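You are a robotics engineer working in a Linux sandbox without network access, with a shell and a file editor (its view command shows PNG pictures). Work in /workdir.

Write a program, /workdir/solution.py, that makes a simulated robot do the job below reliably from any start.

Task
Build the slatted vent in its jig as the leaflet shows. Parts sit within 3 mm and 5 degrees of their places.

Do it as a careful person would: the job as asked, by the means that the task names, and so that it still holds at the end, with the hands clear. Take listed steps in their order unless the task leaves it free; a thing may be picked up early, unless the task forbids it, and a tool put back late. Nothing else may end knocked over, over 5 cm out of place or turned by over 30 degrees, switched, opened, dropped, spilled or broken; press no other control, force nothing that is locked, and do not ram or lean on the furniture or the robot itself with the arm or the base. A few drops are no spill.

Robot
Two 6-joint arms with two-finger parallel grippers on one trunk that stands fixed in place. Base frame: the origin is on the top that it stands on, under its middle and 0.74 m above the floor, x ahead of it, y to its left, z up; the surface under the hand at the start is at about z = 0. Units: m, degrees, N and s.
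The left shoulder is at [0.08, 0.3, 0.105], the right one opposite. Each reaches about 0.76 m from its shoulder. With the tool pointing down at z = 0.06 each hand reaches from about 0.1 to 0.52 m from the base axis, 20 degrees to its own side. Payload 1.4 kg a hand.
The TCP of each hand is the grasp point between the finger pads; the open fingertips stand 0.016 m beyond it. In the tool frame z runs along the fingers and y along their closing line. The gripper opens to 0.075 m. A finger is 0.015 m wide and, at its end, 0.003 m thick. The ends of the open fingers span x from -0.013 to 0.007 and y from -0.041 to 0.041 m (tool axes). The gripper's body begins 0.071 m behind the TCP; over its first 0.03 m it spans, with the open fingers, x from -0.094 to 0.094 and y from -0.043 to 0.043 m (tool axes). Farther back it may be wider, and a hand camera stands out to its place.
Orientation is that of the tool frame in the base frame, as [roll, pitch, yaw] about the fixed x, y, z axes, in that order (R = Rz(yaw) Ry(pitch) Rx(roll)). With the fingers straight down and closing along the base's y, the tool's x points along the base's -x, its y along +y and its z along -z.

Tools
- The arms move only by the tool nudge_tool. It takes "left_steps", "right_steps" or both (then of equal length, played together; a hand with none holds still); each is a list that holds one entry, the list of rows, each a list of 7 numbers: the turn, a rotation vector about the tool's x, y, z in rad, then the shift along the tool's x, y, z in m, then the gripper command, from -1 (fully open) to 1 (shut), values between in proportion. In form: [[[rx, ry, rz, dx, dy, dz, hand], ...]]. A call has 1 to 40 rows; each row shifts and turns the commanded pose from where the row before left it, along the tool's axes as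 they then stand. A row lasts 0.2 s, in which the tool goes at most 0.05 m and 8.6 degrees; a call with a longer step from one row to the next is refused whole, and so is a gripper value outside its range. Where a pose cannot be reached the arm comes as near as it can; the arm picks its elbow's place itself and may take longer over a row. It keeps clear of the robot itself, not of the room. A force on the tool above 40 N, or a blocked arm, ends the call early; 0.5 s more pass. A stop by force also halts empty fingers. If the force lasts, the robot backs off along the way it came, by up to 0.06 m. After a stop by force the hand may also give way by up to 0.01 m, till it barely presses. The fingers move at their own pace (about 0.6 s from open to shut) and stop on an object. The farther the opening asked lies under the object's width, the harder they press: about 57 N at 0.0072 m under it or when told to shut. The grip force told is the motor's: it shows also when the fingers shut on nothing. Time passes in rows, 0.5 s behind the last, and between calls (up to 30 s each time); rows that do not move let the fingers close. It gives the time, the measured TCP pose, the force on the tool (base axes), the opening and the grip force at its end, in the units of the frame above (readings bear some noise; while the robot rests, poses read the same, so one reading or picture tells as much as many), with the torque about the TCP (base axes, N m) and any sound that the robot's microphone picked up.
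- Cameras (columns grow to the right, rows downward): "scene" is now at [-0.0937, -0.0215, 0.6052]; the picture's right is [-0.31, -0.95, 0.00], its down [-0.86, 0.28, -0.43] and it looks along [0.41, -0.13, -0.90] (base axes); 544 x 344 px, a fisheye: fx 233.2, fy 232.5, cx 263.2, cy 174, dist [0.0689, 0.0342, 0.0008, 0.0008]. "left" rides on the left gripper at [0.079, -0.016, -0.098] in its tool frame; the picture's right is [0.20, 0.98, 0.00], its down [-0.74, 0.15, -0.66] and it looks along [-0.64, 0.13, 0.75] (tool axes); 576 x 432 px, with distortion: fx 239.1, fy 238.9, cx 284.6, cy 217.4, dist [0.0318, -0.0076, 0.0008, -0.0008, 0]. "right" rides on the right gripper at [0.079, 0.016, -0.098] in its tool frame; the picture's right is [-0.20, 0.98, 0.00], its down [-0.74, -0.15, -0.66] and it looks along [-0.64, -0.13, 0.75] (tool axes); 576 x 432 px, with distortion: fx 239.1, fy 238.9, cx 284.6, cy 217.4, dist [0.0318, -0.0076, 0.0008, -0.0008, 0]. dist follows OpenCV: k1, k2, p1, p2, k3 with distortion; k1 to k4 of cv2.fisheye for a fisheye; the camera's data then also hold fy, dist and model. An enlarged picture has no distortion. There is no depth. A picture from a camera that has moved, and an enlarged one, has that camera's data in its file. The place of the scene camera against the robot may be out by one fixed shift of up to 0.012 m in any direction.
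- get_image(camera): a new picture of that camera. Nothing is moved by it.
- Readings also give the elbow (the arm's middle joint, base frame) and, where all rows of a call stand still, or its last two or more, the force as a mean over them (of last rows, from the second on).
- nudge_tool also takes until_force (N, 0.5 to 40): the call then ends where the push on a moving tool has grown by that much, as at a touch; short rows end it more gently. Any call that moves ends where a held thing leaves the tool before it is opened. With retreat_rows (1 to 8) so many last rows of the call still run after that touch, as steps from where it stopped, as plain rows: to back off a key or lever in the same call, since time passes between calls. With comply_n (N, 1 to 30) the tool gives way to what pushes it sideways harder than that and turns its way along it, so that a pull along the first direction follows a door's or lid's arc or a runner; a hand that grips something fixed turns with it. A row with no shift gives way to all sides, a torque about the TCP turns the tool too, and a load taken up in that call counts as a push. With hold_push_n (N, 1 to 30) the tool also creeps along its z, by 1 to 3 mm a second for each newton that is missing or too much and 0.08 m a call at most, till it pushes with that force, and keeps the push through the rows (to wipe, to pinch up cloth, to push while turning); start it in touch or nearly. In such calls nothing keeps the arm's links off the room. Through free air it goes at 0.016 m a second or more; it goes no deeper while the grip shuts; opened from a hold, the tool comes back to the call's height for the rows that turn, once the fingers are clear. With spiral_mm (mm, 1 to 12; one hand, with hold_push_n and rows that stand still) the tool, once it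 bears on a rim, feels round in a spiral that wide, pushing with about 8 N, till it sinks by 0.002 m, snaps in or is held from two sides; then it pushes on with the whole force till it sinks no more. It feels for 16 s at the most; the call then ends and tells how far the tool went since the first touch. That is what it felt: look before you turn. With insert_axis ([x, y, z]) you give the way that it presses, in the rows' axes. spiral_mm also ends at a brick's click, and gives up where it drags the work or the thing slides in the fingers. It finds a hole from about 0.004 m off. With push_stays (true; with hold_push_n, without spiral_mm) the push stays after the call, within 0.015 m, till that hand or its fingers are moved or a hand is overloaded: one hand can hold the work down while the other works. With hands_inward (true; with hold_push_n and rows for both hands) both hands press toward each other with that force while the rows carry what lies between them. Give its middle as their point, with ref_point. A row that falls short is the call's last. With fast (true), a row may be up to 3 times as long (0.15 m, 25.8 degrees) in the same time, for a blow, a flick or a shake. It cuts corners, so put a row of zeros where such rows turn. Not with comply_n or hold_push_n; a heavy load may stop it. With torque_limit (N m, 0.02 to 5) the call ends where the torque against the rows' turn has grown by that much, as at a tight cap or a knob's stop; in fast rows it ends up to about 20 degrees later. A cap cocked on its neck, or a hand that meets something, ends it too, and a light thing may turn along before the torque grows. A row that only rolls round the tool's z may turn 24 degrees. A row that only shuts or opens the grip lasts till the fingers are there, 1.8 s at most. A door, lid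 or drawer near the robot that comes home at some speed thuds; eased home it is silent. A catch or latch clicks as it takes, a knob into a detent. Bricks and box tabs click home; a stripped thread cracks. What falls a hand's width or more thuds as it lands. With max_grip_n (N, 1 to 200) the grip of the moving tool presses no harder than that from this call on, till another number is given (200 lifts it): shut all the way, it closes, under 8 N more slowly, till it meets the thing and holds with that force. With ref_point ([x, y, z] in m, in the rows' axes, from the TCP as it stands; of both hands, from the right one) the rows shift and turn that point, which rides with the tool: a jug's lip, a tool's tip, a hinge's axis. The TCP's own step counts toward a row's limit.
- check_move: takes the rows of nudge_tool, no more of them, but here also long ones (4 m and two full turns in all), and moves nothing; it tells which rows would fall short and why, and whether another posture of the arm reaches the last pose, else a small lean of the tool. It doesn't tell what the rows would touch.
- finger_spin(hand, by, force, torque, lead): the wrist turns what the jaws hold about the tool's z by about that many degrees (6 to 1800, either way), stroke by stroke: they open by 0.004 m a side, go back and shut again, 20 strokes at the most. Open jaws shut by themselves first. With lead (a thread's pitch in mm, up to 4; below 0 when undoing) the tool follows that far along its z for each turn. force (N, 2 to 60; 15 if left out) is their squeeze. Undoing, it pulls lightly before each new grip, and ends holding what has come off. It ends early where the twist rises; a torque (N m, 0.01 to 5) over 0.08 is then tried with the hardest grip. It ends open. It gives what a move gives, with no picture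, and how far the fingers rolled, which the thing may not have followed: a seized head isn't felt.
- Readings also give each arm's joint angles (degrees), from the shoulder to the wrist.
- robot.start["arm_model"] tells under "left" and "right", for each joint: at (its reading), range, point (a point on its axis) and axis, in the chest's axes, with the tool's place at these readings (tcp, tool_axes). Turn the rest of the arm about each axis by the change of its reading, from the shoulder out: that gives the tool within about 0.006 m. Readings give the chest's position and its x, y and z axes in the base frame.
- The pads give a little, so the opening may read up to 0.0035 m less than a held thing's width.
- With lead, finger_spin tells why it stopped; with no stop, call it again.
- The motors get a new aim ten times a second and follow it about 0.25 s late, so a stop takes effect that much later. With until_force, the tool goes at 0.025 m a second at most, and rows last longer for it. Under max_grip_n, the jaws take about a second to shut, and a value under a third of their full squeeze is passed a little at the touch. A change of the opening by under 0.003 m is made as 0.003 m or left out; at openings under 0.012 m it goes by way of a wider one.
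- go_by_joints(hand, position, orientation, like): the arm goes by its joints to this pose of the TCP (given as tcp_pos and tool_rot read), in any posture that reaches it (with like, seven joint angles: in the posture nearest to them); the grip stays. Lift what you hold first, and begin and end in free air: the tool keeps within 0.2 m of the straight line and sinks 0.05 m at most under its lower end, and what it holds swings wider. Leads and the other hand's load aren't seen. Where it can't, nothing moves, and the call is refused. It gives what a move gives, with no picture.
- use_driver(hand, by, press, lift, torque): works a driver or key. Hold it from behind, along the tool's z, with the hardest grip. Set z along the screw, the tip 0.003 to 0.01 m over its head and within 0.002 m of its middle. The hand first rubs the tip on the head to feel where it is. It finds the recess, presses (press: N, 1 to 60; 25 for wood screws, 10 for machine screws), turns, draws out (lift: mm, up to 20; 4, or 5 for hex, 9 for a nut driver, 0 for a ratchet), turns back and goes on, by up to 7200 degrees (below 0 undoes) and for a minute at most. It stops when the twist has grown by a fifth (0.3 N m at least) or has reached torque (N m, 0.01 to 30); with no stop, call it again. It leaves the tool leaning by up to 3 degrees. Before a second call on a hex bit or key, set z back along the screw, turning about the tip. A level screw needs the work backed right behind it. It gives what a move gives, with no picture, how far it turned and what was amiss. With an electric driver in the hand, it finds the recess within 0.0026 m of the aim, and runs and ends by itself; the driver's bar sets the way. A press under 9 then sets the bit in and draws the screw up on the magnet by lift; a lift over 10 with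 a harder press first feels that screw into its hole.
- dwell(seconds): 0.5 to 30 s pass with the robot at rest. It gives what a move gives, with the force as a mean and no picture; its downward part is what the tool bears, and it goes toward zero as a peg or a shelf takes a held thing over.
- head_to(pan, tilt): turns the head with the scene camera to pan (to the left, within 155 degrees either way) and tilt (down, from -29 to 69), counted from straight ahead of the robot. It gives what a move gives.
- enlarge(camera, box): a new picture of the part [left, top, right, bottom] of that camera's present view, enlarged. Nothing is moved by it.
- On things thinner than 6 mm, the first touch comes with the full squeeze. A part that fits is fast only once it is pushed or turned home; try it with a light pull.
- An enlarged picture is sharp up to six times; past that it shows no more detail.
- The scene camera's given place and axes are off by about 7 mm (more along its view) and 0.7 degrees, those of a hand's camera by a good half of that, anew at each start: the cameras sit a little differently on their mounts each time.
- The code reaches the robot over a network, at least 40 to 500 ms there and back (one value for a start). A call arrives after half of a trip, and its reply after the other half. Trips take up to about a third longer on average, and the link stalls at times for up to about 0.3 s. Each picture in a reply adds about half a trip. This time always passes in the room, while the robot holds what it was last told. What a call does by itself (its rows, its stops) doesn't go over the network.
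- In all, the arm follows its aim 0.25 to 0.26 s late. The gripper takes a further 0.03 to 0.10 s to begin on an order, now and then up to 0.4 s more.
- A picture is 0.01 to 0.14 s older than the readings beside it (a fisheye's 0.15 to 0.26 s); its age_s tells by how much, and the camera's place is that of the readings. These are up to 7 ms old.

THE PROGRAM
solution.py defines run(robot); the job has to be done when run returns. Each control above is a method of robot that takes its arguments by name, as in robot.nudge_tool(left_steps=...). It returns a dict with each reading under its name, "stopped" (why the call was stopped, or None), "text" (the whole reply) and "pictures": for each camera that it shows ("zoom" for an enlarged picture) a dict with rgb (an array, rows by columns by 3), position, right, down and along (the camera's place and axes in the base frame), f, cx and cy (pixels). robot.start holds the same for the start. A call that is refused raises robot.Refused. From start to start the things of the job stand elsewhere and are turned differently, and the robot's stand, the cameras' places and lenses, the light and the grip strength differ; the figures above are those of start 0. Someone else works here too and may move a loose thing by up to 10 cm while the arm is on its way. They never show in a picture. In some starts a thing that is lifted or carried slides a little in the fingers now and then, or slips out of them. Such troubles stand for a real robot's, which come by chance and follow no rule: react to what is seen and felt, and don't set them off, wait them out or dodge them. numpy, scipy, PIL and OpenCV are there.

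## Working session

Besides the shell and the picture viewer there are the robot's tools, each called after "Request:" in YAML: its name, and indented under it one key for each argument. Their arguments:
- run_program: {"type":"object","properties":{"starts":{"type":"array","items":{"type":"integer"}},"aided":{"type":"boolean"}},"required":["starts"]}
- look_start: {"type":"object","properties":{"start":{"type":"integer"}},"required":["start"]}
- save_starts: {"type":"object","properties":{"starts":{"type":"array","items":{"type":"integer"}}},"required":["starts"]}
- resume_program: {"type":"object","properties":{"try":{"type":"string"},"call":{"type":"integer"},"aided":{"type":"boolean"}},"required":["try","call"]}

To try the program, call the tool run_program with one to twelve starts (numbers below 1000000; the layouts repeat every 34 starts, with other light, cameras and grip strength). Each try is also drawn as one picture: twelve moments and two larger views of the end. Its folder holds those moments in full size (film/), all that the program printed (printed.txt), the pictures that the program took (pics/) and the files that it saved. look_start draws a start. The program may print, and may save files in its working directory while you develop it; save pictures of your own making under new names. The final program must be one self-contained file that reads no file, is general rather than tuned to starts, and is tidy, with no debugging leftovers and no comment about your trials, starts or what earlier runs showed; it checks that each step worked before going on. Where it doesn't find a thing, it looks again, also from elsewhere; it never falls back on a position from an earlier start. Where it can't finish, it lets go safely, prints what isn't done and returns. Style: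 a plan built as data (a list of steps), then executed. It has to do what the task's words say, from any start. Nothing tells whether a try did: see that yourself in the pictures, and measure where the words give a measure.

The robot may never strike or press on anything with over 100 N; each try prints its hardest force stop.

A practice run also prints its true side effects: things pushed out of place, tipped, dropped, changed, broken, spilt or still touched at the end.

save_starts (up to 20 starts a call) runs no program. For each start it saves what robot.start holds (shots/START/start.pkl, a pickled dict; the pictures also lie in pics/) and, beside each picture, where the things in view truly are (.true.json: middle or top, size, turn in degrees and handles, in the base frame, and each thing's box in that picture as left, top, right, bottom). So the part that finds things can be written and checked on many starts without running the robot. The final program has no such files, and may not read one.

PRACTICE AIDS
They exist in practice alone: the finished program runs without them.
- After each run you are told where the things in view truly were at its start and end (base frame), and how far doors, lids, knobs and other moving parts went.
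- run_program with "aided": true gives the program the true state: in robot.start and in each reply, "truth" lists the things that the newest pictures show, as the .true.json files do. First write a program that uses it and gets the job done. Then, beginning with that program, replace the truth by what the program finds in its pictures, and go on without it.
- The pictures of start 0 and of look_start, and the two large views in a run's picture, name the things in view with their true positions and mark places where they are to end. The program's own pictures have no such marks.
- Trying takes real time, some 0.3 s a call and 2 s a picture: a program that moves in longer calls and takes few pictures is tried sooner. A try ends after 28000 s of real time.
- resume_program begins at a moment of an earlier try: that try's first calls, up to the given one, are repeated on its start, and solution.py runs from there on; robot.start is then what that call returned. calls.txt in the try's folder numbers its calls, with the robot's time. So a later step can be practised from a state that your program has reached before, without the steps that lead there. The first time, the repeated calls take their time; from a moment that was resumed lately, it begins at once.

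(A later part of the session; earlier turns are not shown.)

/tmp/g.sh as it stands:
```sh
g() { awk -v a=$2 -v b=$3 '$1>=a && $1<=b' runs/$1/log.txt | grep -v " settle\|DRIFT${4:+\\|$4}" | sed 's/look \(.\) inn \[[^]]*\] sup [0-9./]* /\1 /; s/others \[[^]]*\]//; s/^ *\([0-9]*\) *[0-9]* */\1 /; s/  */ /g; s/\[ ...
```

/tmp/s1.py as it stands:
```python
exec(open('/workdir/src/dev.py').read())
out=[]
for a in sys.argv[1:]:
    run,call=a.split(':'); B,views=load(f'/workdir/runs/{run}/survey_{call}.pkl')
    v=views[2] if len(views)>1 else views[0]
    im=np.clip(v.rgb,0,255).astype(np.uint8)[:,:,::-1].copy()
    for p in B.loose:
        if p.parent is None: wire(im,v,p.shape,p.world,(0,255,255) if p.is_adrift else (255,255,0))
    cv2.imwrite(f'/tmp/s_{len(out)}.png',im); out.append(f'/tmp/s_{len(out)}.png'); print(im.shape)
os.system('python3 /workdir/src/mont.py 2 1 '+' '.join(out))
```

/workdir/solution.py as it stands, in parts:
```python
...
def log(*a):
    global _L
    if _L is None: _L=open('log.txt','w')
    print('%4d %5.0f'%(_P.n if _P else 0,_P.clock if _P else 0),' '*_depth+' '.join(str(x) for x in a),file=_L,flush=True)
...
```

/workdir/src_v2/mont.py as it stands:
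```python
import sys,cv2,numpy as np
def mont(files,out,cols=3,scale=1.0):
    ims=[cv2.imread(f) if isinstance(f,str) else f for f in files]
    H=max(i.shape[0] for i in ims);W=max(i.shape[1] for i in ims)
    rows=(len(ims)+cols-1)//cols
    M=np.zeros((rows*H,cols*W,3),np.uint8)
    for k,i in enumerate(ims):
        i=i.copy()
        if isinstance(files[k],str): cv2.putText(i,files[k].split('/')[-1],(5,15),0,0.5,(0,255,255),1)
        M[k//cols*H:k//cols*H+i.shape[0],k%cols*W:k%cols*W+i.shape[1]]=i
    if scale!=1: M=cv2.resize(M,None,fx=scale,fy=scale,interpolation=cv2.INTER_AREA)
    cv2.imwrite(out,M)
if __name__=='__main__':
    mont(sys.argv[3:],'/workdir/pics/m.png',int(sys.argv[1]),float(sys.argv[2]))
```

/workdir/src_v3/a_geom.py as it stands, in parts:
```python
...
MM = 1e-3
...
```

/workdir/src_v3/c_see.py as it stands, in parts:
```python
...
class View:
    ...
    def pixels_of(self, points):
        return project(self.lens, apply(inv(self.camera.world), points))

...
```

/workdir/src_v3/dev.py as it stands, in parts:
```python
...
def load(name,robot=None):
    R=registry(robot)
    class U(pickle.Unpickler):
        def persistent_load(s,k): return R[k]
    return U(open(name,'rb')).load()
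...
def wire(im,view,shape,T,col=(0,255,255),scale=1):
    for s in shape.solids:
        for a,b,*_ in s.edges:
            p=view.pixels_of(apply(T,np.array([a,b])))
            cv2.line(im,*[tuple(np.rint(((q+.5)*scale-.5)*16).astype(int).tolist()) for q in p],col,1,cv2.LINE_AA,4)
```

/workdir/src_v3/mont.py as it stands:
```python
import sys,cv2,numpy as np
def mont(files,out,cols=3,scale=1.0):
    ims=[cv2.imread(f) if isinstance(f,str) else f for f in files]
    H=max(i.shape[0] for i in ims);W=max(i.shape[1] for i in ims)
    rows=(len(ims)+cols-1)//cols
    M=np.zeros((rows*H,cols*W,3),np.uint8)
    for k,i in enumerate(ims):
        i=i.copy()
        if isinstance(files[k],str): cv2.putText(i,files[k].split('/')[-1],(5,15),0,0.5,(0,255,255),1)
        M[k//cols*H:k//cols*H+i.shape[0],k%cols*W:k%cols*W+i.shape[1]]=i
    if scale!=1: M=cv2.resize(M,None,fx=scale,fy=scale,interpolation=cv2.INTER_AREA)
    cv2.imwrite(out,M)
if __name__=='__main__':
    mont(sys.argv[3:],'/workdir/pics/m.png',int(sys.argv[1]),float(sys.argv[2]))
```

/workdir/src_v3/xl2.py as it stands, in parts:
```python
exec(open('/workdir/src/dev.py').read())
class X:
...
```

```bash
cd /workdir && sed -n 1,236p src/f_find.py
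```

```text
# ---------------------------------------------------------------- finding things on the bench

CELL = 2 * MM
BENCH_X, BENCH_Y = np.arange(0.04, 0.68, CELL), np.arange(-0.76, 0.76, CELL)


def on_a_top(T, mm, degrees, loose=0.01):
    """Covariance of a thing at T that may slide and turn on a level top, and rise or tip by `loose`."""
    axes = np.kron(np.eye(2), T[:3, :3].T)
    return axes @ spread((mm, mm, loose), (loose, loose, degrees)) @ axes.T


def postures(kind, lying):
    """The different ways in which a part rests with the same footprint, upright or lying."""
    tip = pose() if not lying else rot("y" if kind is DOWEL else "x", 90)
    found = []
    for flip in BOX_TURNS:
        if not any(apart(tip @ flip, other @ twin)[1] < DEG for other in found for twin in kind.twins):
            found.append(tip @ flip)
    return found


def all_postures(kind):
    return postures(kind, False) + postures(kind, True)


def posture_of(part):
    """The part's pose in the nearest level frame; of its equal turns, the part is given the one that fits."""
    twin, posture = max(itertools.product(part.kind.twins, all_postures(part.kind)),
                        key=lambda pair: round((part.world @ pair[0] @ inv(pair[1]))[2, 2], 4))
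    part.T, part.cov = part.T @ twin, spread_from(twin, part.cov)
    return posture


def is_near(kind, A, B, mm, degrees):
    """Whether two poses of a part are about the same, but for its equal turns."""
    return apart(A, B)[0] < mm * MM and any(apart(A, B @ twin)[1] < degrees * DEG for twin in kind.twins)


def look_alikes(part):
    """Every reading of a part that has the same outline: turned over or, for a jamb, its mirror image."""
    kinds = [kind for kind in KIT if np.allclose(kind.shape.high, part.shape.high)]
    return [Part(kind, part.T @ flip, part.parent, part.cov) for kind in kinds for flip in postures(kind, False)]


def best_reading(views, part, bodies):
    """Of a part's look-alikes, the one that the views bear out best, with its fit."""
    fits = [Fit(views, [other], bodies + [other], [other]).run((4,)) for other in look_alikes(part)]
    fit = max(fits, key=Fit.evidence)
    return fit.watched[0], fit


class Survey:
    """Enlarged pictures that cover the bench, and the search for things by their colour and edges."""

    FLOORS = np.array([0, JIG_TOP, (JIG_TOP + FRAME_TOP) / 2, FRAME_TOP]) * MM

    def __init__(self, views, mistaken):
        self.views, self.mistaken = views, mistaken
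        self.area = np.ones((len(BENCH_X), len(BENCH_Y)))
        features = [np.dstack([chroma(view.rgb), np.log(view.rgb.mean(2) + 12)]) for view in views]
        seen = np.concatenate([self._from_above(view, image, 0)[0][::8, ::8].reshape(-1, 3)
                               for view, image in zip(views, features)])
        seen = seen[seen.any(1)]
        blue = seen[:, 0] < np.percentile(seen[:, 0], 5) + 0.2
        bench = np.median(seen[blue], axis=0)
        self.odds = []
        for image in features:
            odds = {colour: np.exp(-0.5 * (((image - bench - mean) / sd) ** 2).sum(2)).astype(np.float32)
                    for colour, (mean, sd) in COLOURS.items()}
            total = sum(odds.values()) + 1e-4
            self.odds.append({colour: value / total for colour, value in odds.items()})

    @staticmethod
    def _from_above(view, image, height):
        """An image laid out over the bench's cells at a height, and which cells it covers."""
        C = view.camera.world
        ahead = C[:2, 3] + C[:2, 2] * (height - C[2, 3]) / C[2, 2]
        points = np.c_[ahead + box(both(0.05), both(0.05), [0])[:, :2], np.full(4, height)]
        cells = (points[:, 1::-1] - (BENCH_Y[0], BENCH_X[0])) / CELL
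        warp = cv2.getPerspectiveTransform(np.float32(view.pixels_of(points)), np.float32(cells))
        return [cv2.warpPerspective(np.float32(layer), warp, (len(BENCH_Y), len(BENCH_X)))
                for layer in (image, np.ones(image.shape[:2]))]

    def keep_to_bench(self, jig):
        """Leaves the shelves and what lies beside the bench out of the search."""
        x, y = BENCH_X[:, None] - jig.T[0, 3], BENCH_Y - jig.T[1, 3]
        self.area = (x < BENCH_AREA[0]) & (y > BENCH_AREA[1]) & (y < BENCH_AREA[2])

    def _plan(self, masks, height):
        layers, covers = zip(*[self._from_above(view, mask, height) for view, mask in zip(self.views, masks)])
        return np.float32(sum(layers) / np.maximum(sum(covers), 1) * self.area)

    def _masks(self, colours, known):
        """Where each view shows the colours; what known things cover counts neither for nor against."""
        masks = [sum(odds[colour] for colour in colours) for odds in self.odds]
        for view, mask in zip(self.views, masks):
            for body in known:
                if apply(inv(view.camera.world), body.corners())[:, 2].min() > 0.02:
                    outline = cv2.convexHull(np.int32(np.rint(view.pixels_of(body.corners()))))
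                    cover = cv2.fillConvexPoly(np.zeros(mask.shape, np.uint8), outline, 1) > 0
                    mask[cover] = np.minimum(mask[cover], 0.35) if body.shape.colour in colours else np.maximum(mask[cover], 0.35)
        return masks

    def footprints(self, colours, size, floor, known, count):
        """The likeliest places (x, y, yaw) of a block of these colours and this size, standing on a floor."""
        masks = self._masks(colours, known)
        plan = np.min([self._plan(masks, floor + share * size[2]) for share in (0.1, 0.5, 0.95)], axis=0)
        rows, columns = np.nonzero(cv2.blur(plan, (3, 3)) > 0.55)
        if not len(rows):
            return []
        filled = np.c_[columns, rows, np.ones(len(rows))]
        inner = np.maximum(np.rint(size[:2] / CELL).astype(int) - 1, 1) // 2 * 2 + 1
        outer = inner + 8
        peaks = []
        for yaw in np.arange(0, 180, np.clip(0.6 / size[:2].max(), 2.5, 8)):
            spin = cv2.getRotationMatrix2D((0, 0), -yaw, 1)
            spin[:, 2] = 12 - (filled @ spin.T).min(0)
            turned = cv2.warpAffine(plan, spin, tuple(int(end) + 12 for end in (filled @ spin.T).max(0)))
            within, around = (cv2.boxFilter(turned, -1, tuple(k[::-1].tolist()), normalize=False) for k in (inner, outer))
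            score = within / inner.prod() - 0.6 * (around - within) / (outer.prod() - inner.prod())
            rows, columns = np.nonzero((score > 0.3) & (score == cv2.dilate(score, np.ones((7, 7), np.uint8))))
            cells = np.c_[columns, rows, np.ones(len(rows))] @ cv2.invertAffineTransform(spin).T
            peaks += [(score[r, c], BENCH_X[0] + CELL * v, BENCH_Y[0] + CELL * u, yaw)
                      for r, c, (u, v) in zip(rows, columns, cells)]
        places = []
        for _, x, y, yaw in sorted(peaks, reverse=True):
            if len(places) < count and all(np.hypot(x - p, y - q) + abs((yaw - r + 90) % 180 - 90) * DEG * size[:2].max() / 2
                                           > 0.02 for p, q, r in places):
                places.append((x, y, yaw))
        return places

    def find_fixture(self, name, shape, known, holder=None, camera=None):
        """A fixture and the parts that a holder offers, or None. With camera, that frame is fitted too."""
        colours = [shape.colour] + ([holder.kind.shape.colour] if holder else [])
        fits = []
        for x, y, yaw in self.footprints(colours, shape.high - shape.low, 0, known, 5):
            T = pose((x, y, 0)) @ rot("z", (yaw + 90) % 180 - 90)
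            fixture = Body(name, shape, T, cov=on_a_top(T, 8, 2))
            things = [fixture] + [Part(holder.kind, place, fixture) for place in (holder.places if holder else [])]
            fits.append(Fit(self.views, things, known + things, [fixture]).run((24, 8, 4), search=True))
        fit = max(fits, key=Fit.evidence, default=None)
        if fit and camera:
            fit = Fit(self.views, fit.watched, fit.bodies, fit.frames + [camera]).run((10, 4))
        if fit is None or fit.support()[0] < 0.36:
            return None
        fit.watched[0].cov = on_a_top(fit.watched[0].T, 1, 0.4)
        return fit.watched

    def find_part(self, kind, known, may_have_fallen):
        """The best borne-out part of a kind that is not among the known things, or None.

        It stands upright on the bench or, if it may have fallen, lies on any side and on top of anything.
        """
        size = kind.shape.size_in(pose())
        standing = [pose((x, y, size[2] / 2)) @ rot("z", yaw)
                    for x, y, yaw in self.footprints([kind.shape.colour], size, 0, known, 6)]
        found = [self._confirm(Part(kind, T, cov=on_a_top(T, 4, 3)), known) for T in standing]
        for T in self._fallen_poses(kind, known, standing) if may_have_fallen else []:
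            part = Part(kind, T, cov=spread(4, (7, 3, 3) if kind is not DOWEL else 6))
            part.is_adrift = True
            found.append(self._confirm(part, known))
        return max(filter(None, found), key=lambda entry: entry[0], default=(0, None))[1]

    def _fallen_poses(self, kind, known, tried):
        poses = list(tried)
        for lying, floor in itertools.product((False, True), self.FLOORS):
            posture = postures(kind, lying)[0]
            size = kind.shape.size_in(posture)
            for x, y, yaw in self.footprints([kind.shape.colour], size, floor, known, 3):
                T = self._at_rest(kind, pose((x, y, floor + size[2] / 2)) @ rot("z", yaw) @ posture, posture, known)
                if T is not None and not any(is_near(kind, T, other, 5, 5) for other in poses):
                    poses.append(T)
        return poses[len(tried):]

    def _at_rest(self, kind, T, posture, known):
        """How a part that is seen at T would rest on the known things; None if that is not at about this height."""
        middle, along, size = T[:3, 3], (T @ inv(posture))[:3, 0], kind.shape.size_in(posture)
        level = pose(middle) @ rot("z", np.arctan2(along[1], along[0]) / DEG)
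        grid = box(*[np.linspace(-half, half, int(half / 0.003) + 2) for half in size[:2] / 2 - MM], [0])
        sky = middle * (1, 1, 0) + 5 * UP
        tops = 5 * (1 - np.minimum(first_hits([body for body in known if body.exact], sky,
                                              apply(level, grid) * (1, 1, 0) - sky)[0], 1))
        height, *slopes = linprog([1, 0, 0], -np.c_[np.ones(len(grid)), grid[:, :2]], -tops, bounds=(None, None)).x
        rest = level @ rot("y", -np.arctan(slopes[0]) / DEG) @ rot("x", np.arctan(slopes[1]) / DEG)
        rise, sight = height + size[2] / 2 / rest[2, 2] - middle[2], middle - self.views[0].camera.world[:3, 3]
        return shifted(rest, sight * rise / sight[2]) @ posture if abs(rise) < 0.014 else None

    def _confirm(self, guess, known):
        """Fits a guess; gives its score and the part, or None if the views do not bear it out."""
        if Fit(self.views, [guess], known + [guess], [guess]).run((14, 5), search=True).support()[0] < 0.25:
            return None
        part, fit = best_reading(self.views, guess, known)
        score = fit.support()[0] - 0.08 * sum(other.kind is part.kind and is_near(part.kind, other.T, part.T, 8, 8)
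                                              for other in self.mistaken)
        if part.kind is not guess.kind or score < 0.45 or not self.fills(part, known):
            return None
        if not guess.is_adrift:
            part.cov = on_a_top(part.T, 1.5, 0.6, 0.05)
            return score, part
        part.is_adrift, part.cov = True, 4 * fit.cov_of(part) + spread(1.5, 1.5)
        posture = posture_of(part)
        rest = self._at_rest(part.kind, part.T, posture, known)
        if rest is None or not is_near(part.kind, rest, part.T, 6, 9):
            return score - 0.1, part
        part.T = rest
        return score - 0.03, part

    def fills(self, part, known):
        """Whether the part's colour shows where the part should, and no known thing takes its place."""
        inner = apply(part.world, 0.7 * part.shape.points[::4])
        if Obstacles(known).distances(inner).min() < -1.5 * MM:
            return False
        values = []
        for view, odds in zip(self.views, self.odds):
            eye, pixels = view.camera.world[:3, 3], view.pixels_of(inner)
            shown = view.inside(pixels) & (first_hits(known, eye, inner - eye)[0] > 1)
            values += list(sample(odds[part.shape.colour] + odds["holder"] * (part.shape.colour == "pine"), pixels)[shown])
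        return len(values) > 10 and np.mean(values) > 0.6

    def find_leaflet(self, jig):
        """The leaflet that leans behind the jig, by the line of its foot; or None."""
        paper = cv2.blur(self._plan(self._masks(["paper"], []), 0), (3, 5)) > 0.7
        paper &= (BENCH_X > jig.T[0, 3] + 0.12)[:, None] & (np.abs(BENCH_Y - jig.T[1, 3]) < 0.3)
        columns = np.flatnonzero(paper.any(0))
        if len(columns) < 50:
            return None
        xs, ys = BENCH_X[paper[:, columns].argmax(0)] - 4 * MM, BENCH_Y[columns] - np.median(BENCH_Y[columns])
        lines = [(np.percentile(xs - slope * ys, 15), slope) for slope in np.linspace(-0.3, 0.3, 41)]
        x, slope = max(lines, key=lambda line: (np.abs(xs - line[0] - line[1] * ys) < 3 * MM).sum())
        T = pose((x, np.median(BENCH_Y[columns]), 0)) @ rot("z", -np.arctan(slope) / DEG) @ rot("y", LEAFLET_LEAN)
        return Body("leaflet", LEAFLET, T, exact=False)
```

```bash
cd /workdir && python3 /tmp/s1.py 021_start19:206 021_start4:147 021_start10:549 021_start13:639 2>&1 | tail -5; ls runs/021_start10/survey* runs/021_start13/survey* | head -8 | tr '\n' ' '
```

```text
(544, 544, 3)
(544, 544, 3)
(544, 544, 3)
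(544, 544, 3)
runs/021_start10/survey_144.pkl runs/021_start10/survey_160.pkl runs/021_start10/survey_225.pkl runs/021_start10/survey_23.pkl runs/021_start10/survey_549.pkl runs/021_start10/survey_556.pkl runs/021_start10/survey_563.pkl runs/021_start10/survey_570.pkl 
```

```bash
cd /workdir && cat > /tmp/s4.py <<'E'
# s4.py run:call:x,y ... crop of the survey view that is nearest to the point, with the wires of adrift parts
exec(open('/workdir/src/dev.py').read())
out=[]
for a in sys.argv[1:]:
    run,call,xy=a.split(':'); B,views=load(f'/workdir/runs/{run}/survey_{call}.pkl'); P=np.array([[*map(float,xy.split(',')),10]])*MM
    v=min(views,key=lambda v:np.abs(v.pixels_of(P)-v.size/2).max()); c=v.pixels_of(P)[0]
    S=3; im=cv2.resize(np.clip(v.rgb,0,255).astype(np.uint8)[:,:,::-1],None,fx=S,fy=S,interpolation=cv2.INTER_CUBIC)
    for p in B.loose:
        if p.is_adrift: wire(im,v,p.shape,p.world,(0,255,255),S)
    im=cv2.getRectSubPix(im,(560,560),tuple(c*S))
    cv2.putText(im,a,(4,14),0,0.5,(0,255,255),1)
    cv2.imwrite(f'/tmp/s_{len(out)}.png',im); out.append(f'/tmp/s_{len(out)}.png')
os.system('python3 /workdir/src/mont.py %d 1 '%min(3,len(out))+' '.join(out))
E
source /tmp/g.sh; W=260 g 021_start10 536 549 " go \| follow\|opening"; W=260 g 021_start13 625 730 " go \| follow\|opening\|lower"; python3 /tmp/s4.py 021_start19:206:433,-78 021_start4:147:433,-137 021_start10:549:337,-237
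```

```text
536 INJECT drop 0.94 [319. -185. 106.]
538 SETBACK injected drop
538 RECOVER
544 presence -32.0
544 SEARCH
549 SURVEY missing {} jig [313.36 -47.99] [('slat', [335.0, -237.0, 16.0], [-0.01, 0.87, 0.49], 'est-true [-2.3 0. 2.4] y90.0 t120')]
549 SETBACK no hand can bring the slat 6 to its place
549 RECOVER
625 INJECT drop 0.45 [382. 59. 104.]
627 SETBACK injected drop
627 RECOVER
634 presence -10.0
634 SEARCH
639 SURVEY missing {'dowel': 1} jig [319.4 4.84] []
642 look l inn [-0.6 -0.0 -0.2|-0.17 -0.49 -0.16] sup 0.62/655
644 SURVEY missing {'dowel': 1} jig [319.4 4.84] []
646 look l inn [-1.5 0.2 0.0|-0.10 -0.05 0.04] sup 0.62/556
648 SURVEY missing {'dowel': 1} jig [319.4 4.84] []
650 look l inn [0.2 1.2 -0.8| 0.13 -0.35 -0.10] sup 0.67/437
652 SURVEY missing {'dowel': 1} jig [319.4 4.84] []
654 look l inn [-0.3 0.5 -0.5| 0.06 0.03 -0.11] sup 0.66/369
656 SURVEY missing {'dowel': 1} jig [319.4 4.84] []
660 look r inn [-0.5 0.5 0.9| 0.11 -0.82 0.28] sup 0.46/1441
662 SURVEY missing {'dowel': 1} jig [319.4 4.84] []
664 look r inn [-1.2 -0.5 -0.3| 0.10 -0.23 0.09] sup 0.57/934
666 SURVEY missing {'dowel': 1} jig [319.4 4.84] []
668 look r inn [-0.8 -0.2 0.2|-0.14 -0.10 -0.07] sup 0.62/744
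670 SURVEY missing {'dowel': 1} jig [319.4 4.84] []
672 look r inn [0.5 -0.3 0.0| 0.13 0.22 0.24] sup 0.76/233
674 SURVEY missing {'dowel': 1} jig [319.4 4.84] []
675 presence -7.9
675 SEARCH
681 SURVEY missing {'dowel': 1} jig [319.4 4.84] []
684 look l inn [-1.2 0.0 0.5|-0.04 -0.48 -0.05] sup 0.62/615
686 SURVEY missing {'dowel': 1} jig [319.4 4.84] []
688 look l inn [-1.2 -0.1 0.2|-0.15 -0.07 0.05] sup 0.62/551
690 SURVEY missing {} jig [319.4 4.84] [('dowel', [231.0, -84.0, 77.0], [-0.79, -0.02, 0.61], 'est-true [-234.4 -10.8 55. ] y-90.0 t0')]
690 PICK dowel at [238. -79. 77.] up [-0.79 -0.02 0.61] right cost 0.1 z [1. 0. 0.] tip [2. 0. 4.] tilt 0 open 28 short 0
693 r part 0.20/62 [61.5 5.6 -41.1|-0.40 -2.08 -1.10] est-true [-149.5 -136.7 -1.1] y-57.0 t0
693 LOW [('dowel', 0.2, 62)]
693 SETBACK the dowel is not where it was
693 RECOVER
699 presence -10.0
699 SEARCH
704 SURVEY missing {'dowel': 1} jig [319.4 4.84] []
707 look l inn [0.1 0.2 -0.4|-0.04 -0.39 -0.20] sup 0.62/649
709 SURVEY missing {'dowel': 1} jig [319.4 4.84] []
711 look l inn [-0.4 0.3 -0.0|-0.08 0.06 -0.02] sup 0.63/556
713 SURVEY missing {} jig [319.4 4.84] [('dowel', [228.0, -203.0, 20.0], [-1.0, 0.0, 0.0], 'est-true [-237. -130. -2.2] y-90.0 t0')]
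713 PICK dowel at [236. -198. 20.] up [-1. 0. 0.] right cost 1.1 z [1. 0. 0.] tip [2. 0. 7.] tilt 0 open 28 short 0
716 r part 0.13/53 [70.3 -4.1 1.3| 2.40 1.20 -3.57] est-true [-235.5 -92.5 -1.1] y-90.0 t0
716 LOW [('dowel', 0.13, 53)]
716 SETBACK the dowel is not where it was
716 RECOVER
722 presence -9.9
722 SEARCH
727 SURVEY missing {'dowel': 1} jig [319.4 4.84] []
730 look l inn [-0.6 0.1 -0.4|-0.19 -0.34 -0.09] sup 0.61/650
```

View /workdir/pics/m.png

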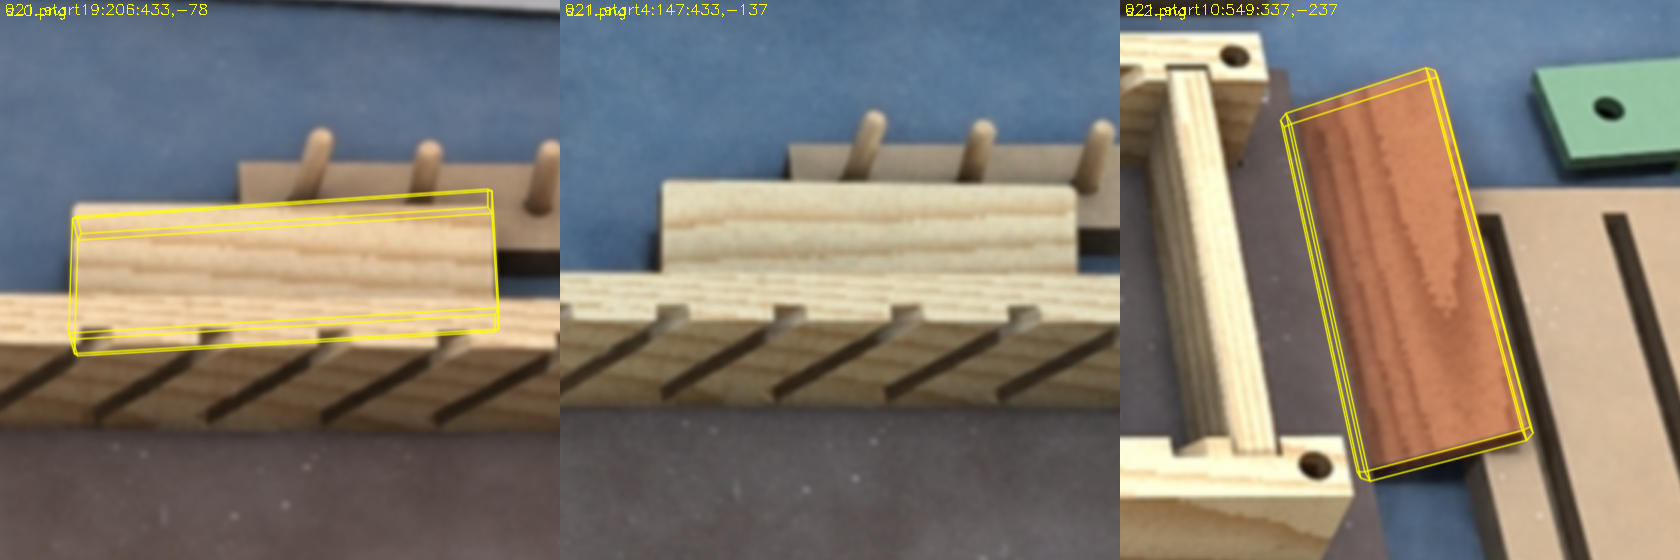

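```bash
cd /workdir && cat > /tmp/slips.py <<'E'
import glob,re
for d in sorted(glob.glob('/workdir/runs/0*')):
    try: L=open(d+'/log.txt').read().splitlines()
    except: continue
    out=[]; air=False; name=''; n=0; t0=0
    for i,l in enumerate(L):
        w=l.split()
        if len(w)<3 or not w[0].isdigit(): continue
        if w[2]=='PICK': air=True; name=' '.join(w[3:5]).replace(' at',''); n+=1; t0=None
        if w[2]=='opening' and air and t0 is None and w[3]=='0.0': t0=int(w[1])
        if w[2] in('ENTER','HAND_OVER','INJECT'): air=False
        if w[2]=='SLID' and air: out.append('#%d %s slid%s'%(n,name,re.sub(r'\s+',' ',l[l.index('['):])))
        if ('left the tool' in l or 'slipped out' in l) and w[2]=='SETBACK': out.append('#%d %s OUT(%s s, air %s)'%(n,name,t0 and int(w[1])-t0,air))
    if n>=2: print(d.split('/')[-1],n,' ; '.join(out))
E
python3 /tmp/slips.py | awk 'NF>2' | cut -c1-400; python3 /tmp/slips.py | awk '{s+=$2; n++} END{print n,s}'
```

```text
017_start2 13 #4 end board slid[ 3.3 -0.2 0.3| 0.13 -2.08 0.14] ; #9 slat right slid[ -0.3 -0.1 -2.8| 0.15 -2.39 0.10] ; #9 slat right slid[ 0.7 0.2 1.9|-0.55 1.75 -0.00]
017_start5 18 #8 slat right slid[ 0.7 -1.0 1.3|-2.08 -1.40 -0.04] ; #17 short facing slid[ 0.1 -0.0 -0.6|-0.02 -4.68 0.08] ; #18 short facing slid[ 0.0 -0.1 0.0|-0.08 2.08 0.09] ; #18 short facing slid[ -0.0 -0.0 0.3|-0.02 3.09 -0.01]
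018_start0 15 #12 dowel right slid[ 12.2 0.1 0.2| 0.04 -6.12 0.00]
018_start13 18 #9 slat right slid[ 0.0 -0.0 -3.7|-0.07 0.80 0.00] ; #10 slat right slid[ -0.3 0.1 -1.2| 0.20 -2.20 -0.04]
018_start15 4 #3 end board slid[ 0.4 -0.2 -9.6|-0.31 -1.33 -0.08]
019_start3 5 #2 far jamb OUT(3 s, air True)
020_start1 19 #10 slat slid[ 0.2 -0.4 -2.0|-0.76 -0.00 0.07]
020_start14 19 #7 slat slid[ 0.2 -0.1 -2.3|-0.15 0.52 -0.02] ; #8 slat slid[ 0.1 -0.2 -2.9|-0.14 0.75 -0.09]
020_start15 18 #2 far jamb slid[ 4.8 0.6 -5.7|-0.45 -1.46 -0.03] ; #6 slat slid[ 0.0 -0.2 -3.8|-0.24 1.37 0.05] ; #7 slat slid[ 0.2 -0.1 -2.8|-0.08 0.14 0.01] ; #8 slat slid[ 0.3 -0.2 -3.2|-0.05 0.48 0.00] ; #9 slat slid[ 0.4 -0.2 -3.5|-0.15 0.20 0.06]
020_start16 16 #8 slat slid[ 0.3 -0.3 -3.1|-0.15 0.36 -0.04] ; #10 slat slid[ 0.1 -0.2 -2.3|-0.24 -1.12 0.10]
020_start18 18 #6 slat slid[ 0.2 -0.2 -2.6|-0.15 0.33 0.08] ; #7 slat slid[ 0.1 -0.3 -2.1|-0.16 0.23 0.02]
021_start11 22 #1 near jamb OUT(4 s, air True) ; #2 near jamb slid[ -2.7 0.0 -5.8| 0.14 0.21 0.19] ; #4 end board slid[ 0.3 0.5 -3.7|-0.36 -0.31 -0.09] ; #16 dowel slid[ 2.4 -0.0 1.5| 0.00 -1.93 -0.00] ; #16 dowel slid[ -2.5 -0.1 -1.3|-0.04 1.98 0.00] ; #17 long facing OUT(3 s, air True) ; #21 short facing slid[ -0.6 -0.2 2.7|-0.04 -0.13 0.25]
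021_start13 25 #1 near jamb OUT(2 s, air True) ; #3 far jamb OUT(7 s, air True)
021_start16 23 #9 slat slid[ -0.1 -0.3 -1.5|-0.13 -1.55 -0.00]
021_start2 21 #18 long facing slid[ -2.6 -0.0 7.1| 0.00 2.56 0.00] ; #18 long facing slid[ -9.9 0.5 1.0|-0.17 -1.36 -0.72]
021_start3 20 #18 long facing slid[ 14.2 0.1 1.8| 0.03 -1.17 0.10]
021_start4 31 #16 slat slid[ 0.1 -7.5 -0.2|-0.08 0.08 -8.46]
42 688
```

```bash
cd /workdir && source /tmp/g.sh; W=200 g 021_start2 30 90 " go \|opening"; echo; W=220 g 021_start5 334 690 " go \|opening\|follow\|lower\| part \|^ *[0-9]* *[0-9]* *look\|WITHDRAW\|ENTER\|PUSH_HOME\|SEARCH\|presence" | uniq -f1 | head -70
```

```text
31 look r inn [-3.4 -5.4 2.5| 1.95 1.19 2.42] sup 0.69/976
33 look r inn [2.2 1.5 -1.0|-0.18 0.38 0.21] sup 0.55/791
33 LOW [('near jamb', 0.29, 211)]
33 ==== STEP near jamb real 103s
33 SEARCH
38 SURVEY missing {} jig [317.26 -99.45] []
38 planned in 3s
38 PICK near jamb at [128. 85. 23.] up [-0. -0. -1.] left cost 0.8 z [-0. -0. 1.] tip [30. 0. -7.] tilt 0 open 38 short 0
41 l part 0.36/94 [2.2 4.3 72.3|-0.71 0.61 -0.45] est-true [-146.2 -14.4 -0. ] y6.0 t0
41 LOW [('near jamb', 0.36, 94)]
43 l part 0.54/74 [-0.8 -14.2 31.1| 9.62 -1.01 0.00] est-true [-146.2 -14.3 -0. ] y6.0 t0
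45 l part 0.59/70 [-2.4 -17.1 31.2|10.20 -1.41 0.13] est-true [-146.3 -14.2 -0. ] y6.0 t0
46 lower 33.5 mm, short 0.1 F[-1. 2. 0.]
47 l part 0.47/72 [-0.2 0.2 -0.4| 0.88 -0.28 -0.35] est-true [-146.2 -14.5 -0. ] y6.0 t0
49 l held 0.75/30 [-0.1 -0.2 -0.7| 0.55 -0.00 -0.12] est-true [-146.2 -14.3 0.4] y6.0 t0
50 follow  F[-1. 1. -2.]
51 l held 0.79/27 [-0.1 -0.1 -0.7| 0.51 -0.02 -0.13] est-true [-146.3 -13.9 2.7] y6.0 t1
51 HAND_OVER [260. 0. 200.] right cost 0.0 z [-0. 0. -1.] tip [0. 0. -1.] tilt 0 open 40 short 0
51 SETBACK the left arm has no clear way
51 RECOVER
54 follow  F[-0. -3. 1.]
56 WITHDRAW
57 follow  F[-0. 1. 0.]
61 presence -49.5
61 SEARCH
65 SURVEY missing {'near jamb': 1} jig [317.26 -99.45] []
68 look l inn [-0.5 1.9 -1.3|-0.49 -0.39 -0.10] sup 0.70/688
69 SURVEY missing {} jig [317.26 -99.45] []
69 PICK near jamb at [273. 104. 23.] up [-0. -0. 1.] left cost 0.5 z [0.17 0. -0.98] tip [0. 0. -0.] tilt 0 open 38 short 0
71 l part 0.78/159 [1.8 -1.2 -73.8|-0.89 -0.73 0.11] est-true [-0.2 1.8 0. ] y6.0 t0
73 l part 0.83/154 [-10.1 7.9 -34.5| 5.48 5.22 -0.24] est-true [-0.3 1.3 0. ] y6.0 t0
75 l part 0.79/156 [-9.7 9.9 -34.4| 5.64 5.41 0.15] est-true [-0.4 1.3 0. ] y6.0 t0
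76 lower 35.2 mm, short 0.6 F[-1. 1. 1.]
77 l part 0.73/155 [-0.5 0.1 0.1| 0.10 0.34 0.14] est-true [-0.3 1.1 0. ] y6.0 t0
79 l held 0.74/103 [-0.7 -0.1 0.4| 0.02 0.41 0.12] est-true [-0.5 1. 0.3] y6.0 t0
80 follow  F[0. 0. -1.]
81 l held 0.56/97 [-0.7 -0.0 0.4|-0.02 0.41 0.11] est-true [0.2 0.9 0.9] y6.0 t0
81 INSERT [248. -100. 35.] left cost 0.5 z [0.17 0. -0.98] tip [0. 0. -0.] tilt 0 open 28 short 0
83 l held 0.68/103 [-0.6 -0.1 0.4|-0.11 0.27 0.07] seat [0.3 -1.3 42.1|-0.98 -4.10 0.44] est-true [0.1 -0.3 0.1] y-90.0 t4
83 ENTER
87 l held 0.65/287 [-0.9 -0.1 0.8| 0.29 0.50 0.12] seat [-0.5 -3.4 18.9|-2.16 -4.89 -0.05] est-true [0.3 -0.4 0.9] y-90.0 t5
90 l held 0.65/294 [-0.9 -0.1 0.8| 0.28 0.52 0.11] seat [0.2 -3.4 18.8|-2.44 -4.40 -0.05] est-true [-0.1 -0.4 0.8] y-90.0 t5

334 INJECT drop 0.19 [324. -254. 114.]
336 SETBACK injected drop
336 RECOVER
347 SURVEY missing {'slat': 1} jig [323.83 -1.24] []
370 SURVEY missing {} jig [323.83 -1.24] [('slat', [318.0, -262.0, 40.0], [0.0, 0.0, 1.0], 'est-true [4. 14.3 20.7] y-31.0 t90')]
370 PICK slat at [329. -263. 40.] up [0. 0. 1.] right cost 0.5 z [0.17 0. -0.98] tip [0. 0. 13.] tilt 0 open 26 short 0
372 LOW [('slat', 0.28, 101)]
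372 SETBACK the slat is not where it was
372 RECOVER
383 SURVEY missing {'slat': 1} jig [323.83 -1.24] []
406 SURVEY missing {} jig [323.83 -1.24] [('slat', [318.0, -261.0, 40.0], [0.0, 0.0, 1.0], 'est-true [3.8 15.3 20.7] y-31.0 t90')]
406 PICK slat at [328. -262. 40.] up [0. 0. 1.] right cost 0.6 z [0. 0. -1.] tip [-15. 0. 12.] tilt 0 open 26 short 0
408 LOW [('slat', 0.27, 98)]
408 SETBACK the slat is not where it was
408 RECOVER
419 SURVEY missing {'slat': 1} jig [323.83 -1.24] []
442 SURVEY missing {} jig [323.83 -1.24] [('slat', [318.0, -262.0, 37.0], [0.11, 0.12, 0.99], 'est-true [3.5 13.6 18.3] y-31.0 t90')]
442 PICK slat at [328. -264. 37.] up [0.11 0.12 0.99] right cost 0.7 z [0. 0. -1.] tip [0. 0. 12.] tilt 0 open 26 short 0
446 LOW [('slat', 0.32, 127)]
448 LOW [('slat', 0.33, 127)]
452 LOW [('slat', 0.34, 127)]
454 LOW [('slat', 0.34, 126)]
456 LOW [('slat', 0.37, 112)]
458 LOW [('slat', 0.29, 127)]
458 SETBACK the slat is not where it was
458 RECOVER
470 SURVEY missing {'slat': 1} jig [323.83 -1.24] []
501 SURVEY missing {} jig [323.83 -1.24] [('slat', [311.0, -276.0, 19.0], [0.0, 1.0, 0.0], 'est-true [-2.6 0.4 -0.3] y-31.0 t90')]
501 PICK slat at [322. -277. 19.] up [0. 1. 0.] right cost 1.5 z [0. -1. -0.] tip [35. -1. -0.] tilt 0 open 68 short 0
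517 HAND_OVER [340. 0. 170.] left cost 5.0 z [0. 0. -1.] tip [0. 0. 12.] tilt 0 open 28 short 0
536 HAND_OVER [260. 0. 200.] right cost 0.0 z [0. 0. -1.] tip [0. 0. 12.] tilt 0 open 28 short 0
538 SETBACK the right arm has no clear way
538 RECOVER
541 SET_DOWN [205. -51. 24.] left cost 0.0 z [-0. -0. -1.] tip [1. 0. 14.] tilt 0 open 16 short 0
541 SETBACK the right arm has no clear way
541 RECOVER
544 SET_DOWN [205. -51. 24.] left cost 0.0 z [-0. -0. -1.] tip [1. 0. 14.] tilt 0 open 16 short 0
544 SETBACK the right arm has no clear way
544 RECOVER
547 SET_DOWN [205. -51. 24.] left cost 0.0 z [-0. -0. -1.] tip [1. 0. 14.] tilt 0 open 16 short 0
547 SETBACK the right arm has no clear way
547 HAND_OVER [260. 0. 200.] right cost 0.0 z [0. 0. -1.] tip [0. 0. 12.] tilt 0 open 28 short 0
549 SETBACK the right arm has no clear way
549 RECOVER
552 SET_DOWN [205. -1. 24.] left cost 0.0 z [-0. 0. -1.] tip [1. -0. 16.] tilt 0 open 17 short 0
552 SETBACK the right arm has no clear way
552 RECOVER
555 SET_DOWN [205. -1. 24.] left cost 0.0 z [-0. 0. -1.] tip [1. -0. 16.] tilt 0 open 17 short 0
555 SETBACK the right arm has no clear way
555 RECOVER
558 SET_DOWN [205. -1. 24.] left cost 0.0 z [-0. 0. -1.] tip [1. -0. 16.] tilt 0 open 17 short 0
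558 SETBACK the right arm has no clear way
558 HAND_OVER [260. 0. 200.] right cost 0.0 z [0. 0. -1.] tip [0. 0. 12.] tilt 0 open 28 short 0
560 SLID [-0.2 -0.2 2.3| 0.25 0.02 -0.17]
577 INSERT [324. 16. 38.] right cost 0.0 z [0.01 -0. -1. ] tip [4. 0. 12.] tilt 0 open 16 short 0
609 SEATED slat 3 out 0.7 est-true [0.2 0.7 0.3] y-90.0 t135 [-0.8 0.3 -0.0| 0.02 0.63 0.13]
609 ==== STEP slat 4 real 1161s
609 PICK slat at [298. -332. 28.] up [-0. 0.03 1. ] right cost 1.0 z [0.34 0. -0.94] tip [0. 0. 14.] tilt 0 open 26 short 0
621 INSERT [323. -17. 38.] right cost 1.0 z [0.34 0. -0.94] tip [0. 0. 14.] tilt 0 open 16 short 0
648 SEATED slat 4 out 0.6 est-true [0. 0.9 0.5] y-90.0 t45 [-1.0 0.5 0.2|-0.03 -0.05 -0.07]
648 ==== STEP slat 5 real 1233s
648 PICK slat at [298. -371. 28.] up [-0. 0. 1.] right cost 1.0 z [0.34 0. -0.94] tip [0. 0. 14.] tilt 0 open 26 short 0
658 INSERT [323. -51. 38.] right cost 1.0 z [0.34 0. -0.94] tip [0. 0. 14.] tilt 0 open 16 short 0
685 SEATED slat 5 out 0.3 est-true [0.1 0.7 0.4] y-90.0 t45 [-0.9 0.3 0.1|-0.00 -0.01 -0.04]
685 ==== STEP slat 6 real 1303s
685 PICK slat at [298. -409. 28.] up [-0. 0.02 1. ] right cost 0.5 z [-0.17 0. -0.98] tip [0. 0. 13.] tilt 0 open 26 short 0
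```

```bash
cd /workdir && ls runs/021_start2/survey*; grep -n "SURVEY\|LOW" runs/021_start2/log.txt | head -5 | cut -c1-200; cat /tmp/s3.py; python3 /tmp/s1.py 021_start2:23 021_start2:38 021_start2:65
```

```text
runs/021_start2/survey_23.pkl
runs/021_start2/survey_344.pkl
runs/021_start2/survey_38.pkl
runs/021_start2/survey_65.pkl
runs/021_start2/survey_671.pkl
runs/021_start2/survey_69.pkl
12:  23    46 SURVEY missing {} jig [317.26 -99.45] []
22:  33    95 LOW [('near jamb', 0.29, 211)]
26:  38   104  SURVEY missing {} jig [317.26 -99.45] []
31:  41   120  LOW [('near jamb', 0.36, 94)]
53:  65   165   SURVEY missing {'near jamb': 1} jig [317.26 -99.45] []
exec(open('/workdir/src/dev.py').read())
# replay surveys: forget adrift + given kinds, and search again
for a in sys.argv[1:]:
    run,call=a.split(':'); B,views=load(f'/workdir/runs/{run}/survey_{call}.pkl'); B.mistaken=[]
    y0=min((.05,0,-.05,-.1),key=lambda y:abs(y-B.jig.T[1,3])); tt=pose((.312,y0,0))@inv(B.jig.T)
    B.loose=[p for p in B.loose if p.parent or not (p.is_adrift or p.kind is BOARD)]
    S=Survey(views,[]); S.keep_to_bench(B.jig); t=time.time(); n=len(B.loose); B._find_holder=lambda *a:0; B.find_missing(S)
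    print(a,'%.0fs'%(time.time()-t),[(p.name,p.is_adrift,((tt@p.T)[:3,3]*1e3).round().tolist(),p.T[2,:3].round(2).tolist()) for p in B.loose[n:]])
    if a.endswith('266'):
        P=Planner(B)
        for p in B.loose[n:]:
            print([(t.arm.hand,round(t.cost,1)) for t in P._takes(p,resting_holds(p),3)]); t=time.time(); w=P.way_to_rake([p]); print(w and (w.cost,w.legs[0].shift*1e3),time.time()-t)
(544, 544, 3)
(544, 544, 3)
(544, 544, 3)
```

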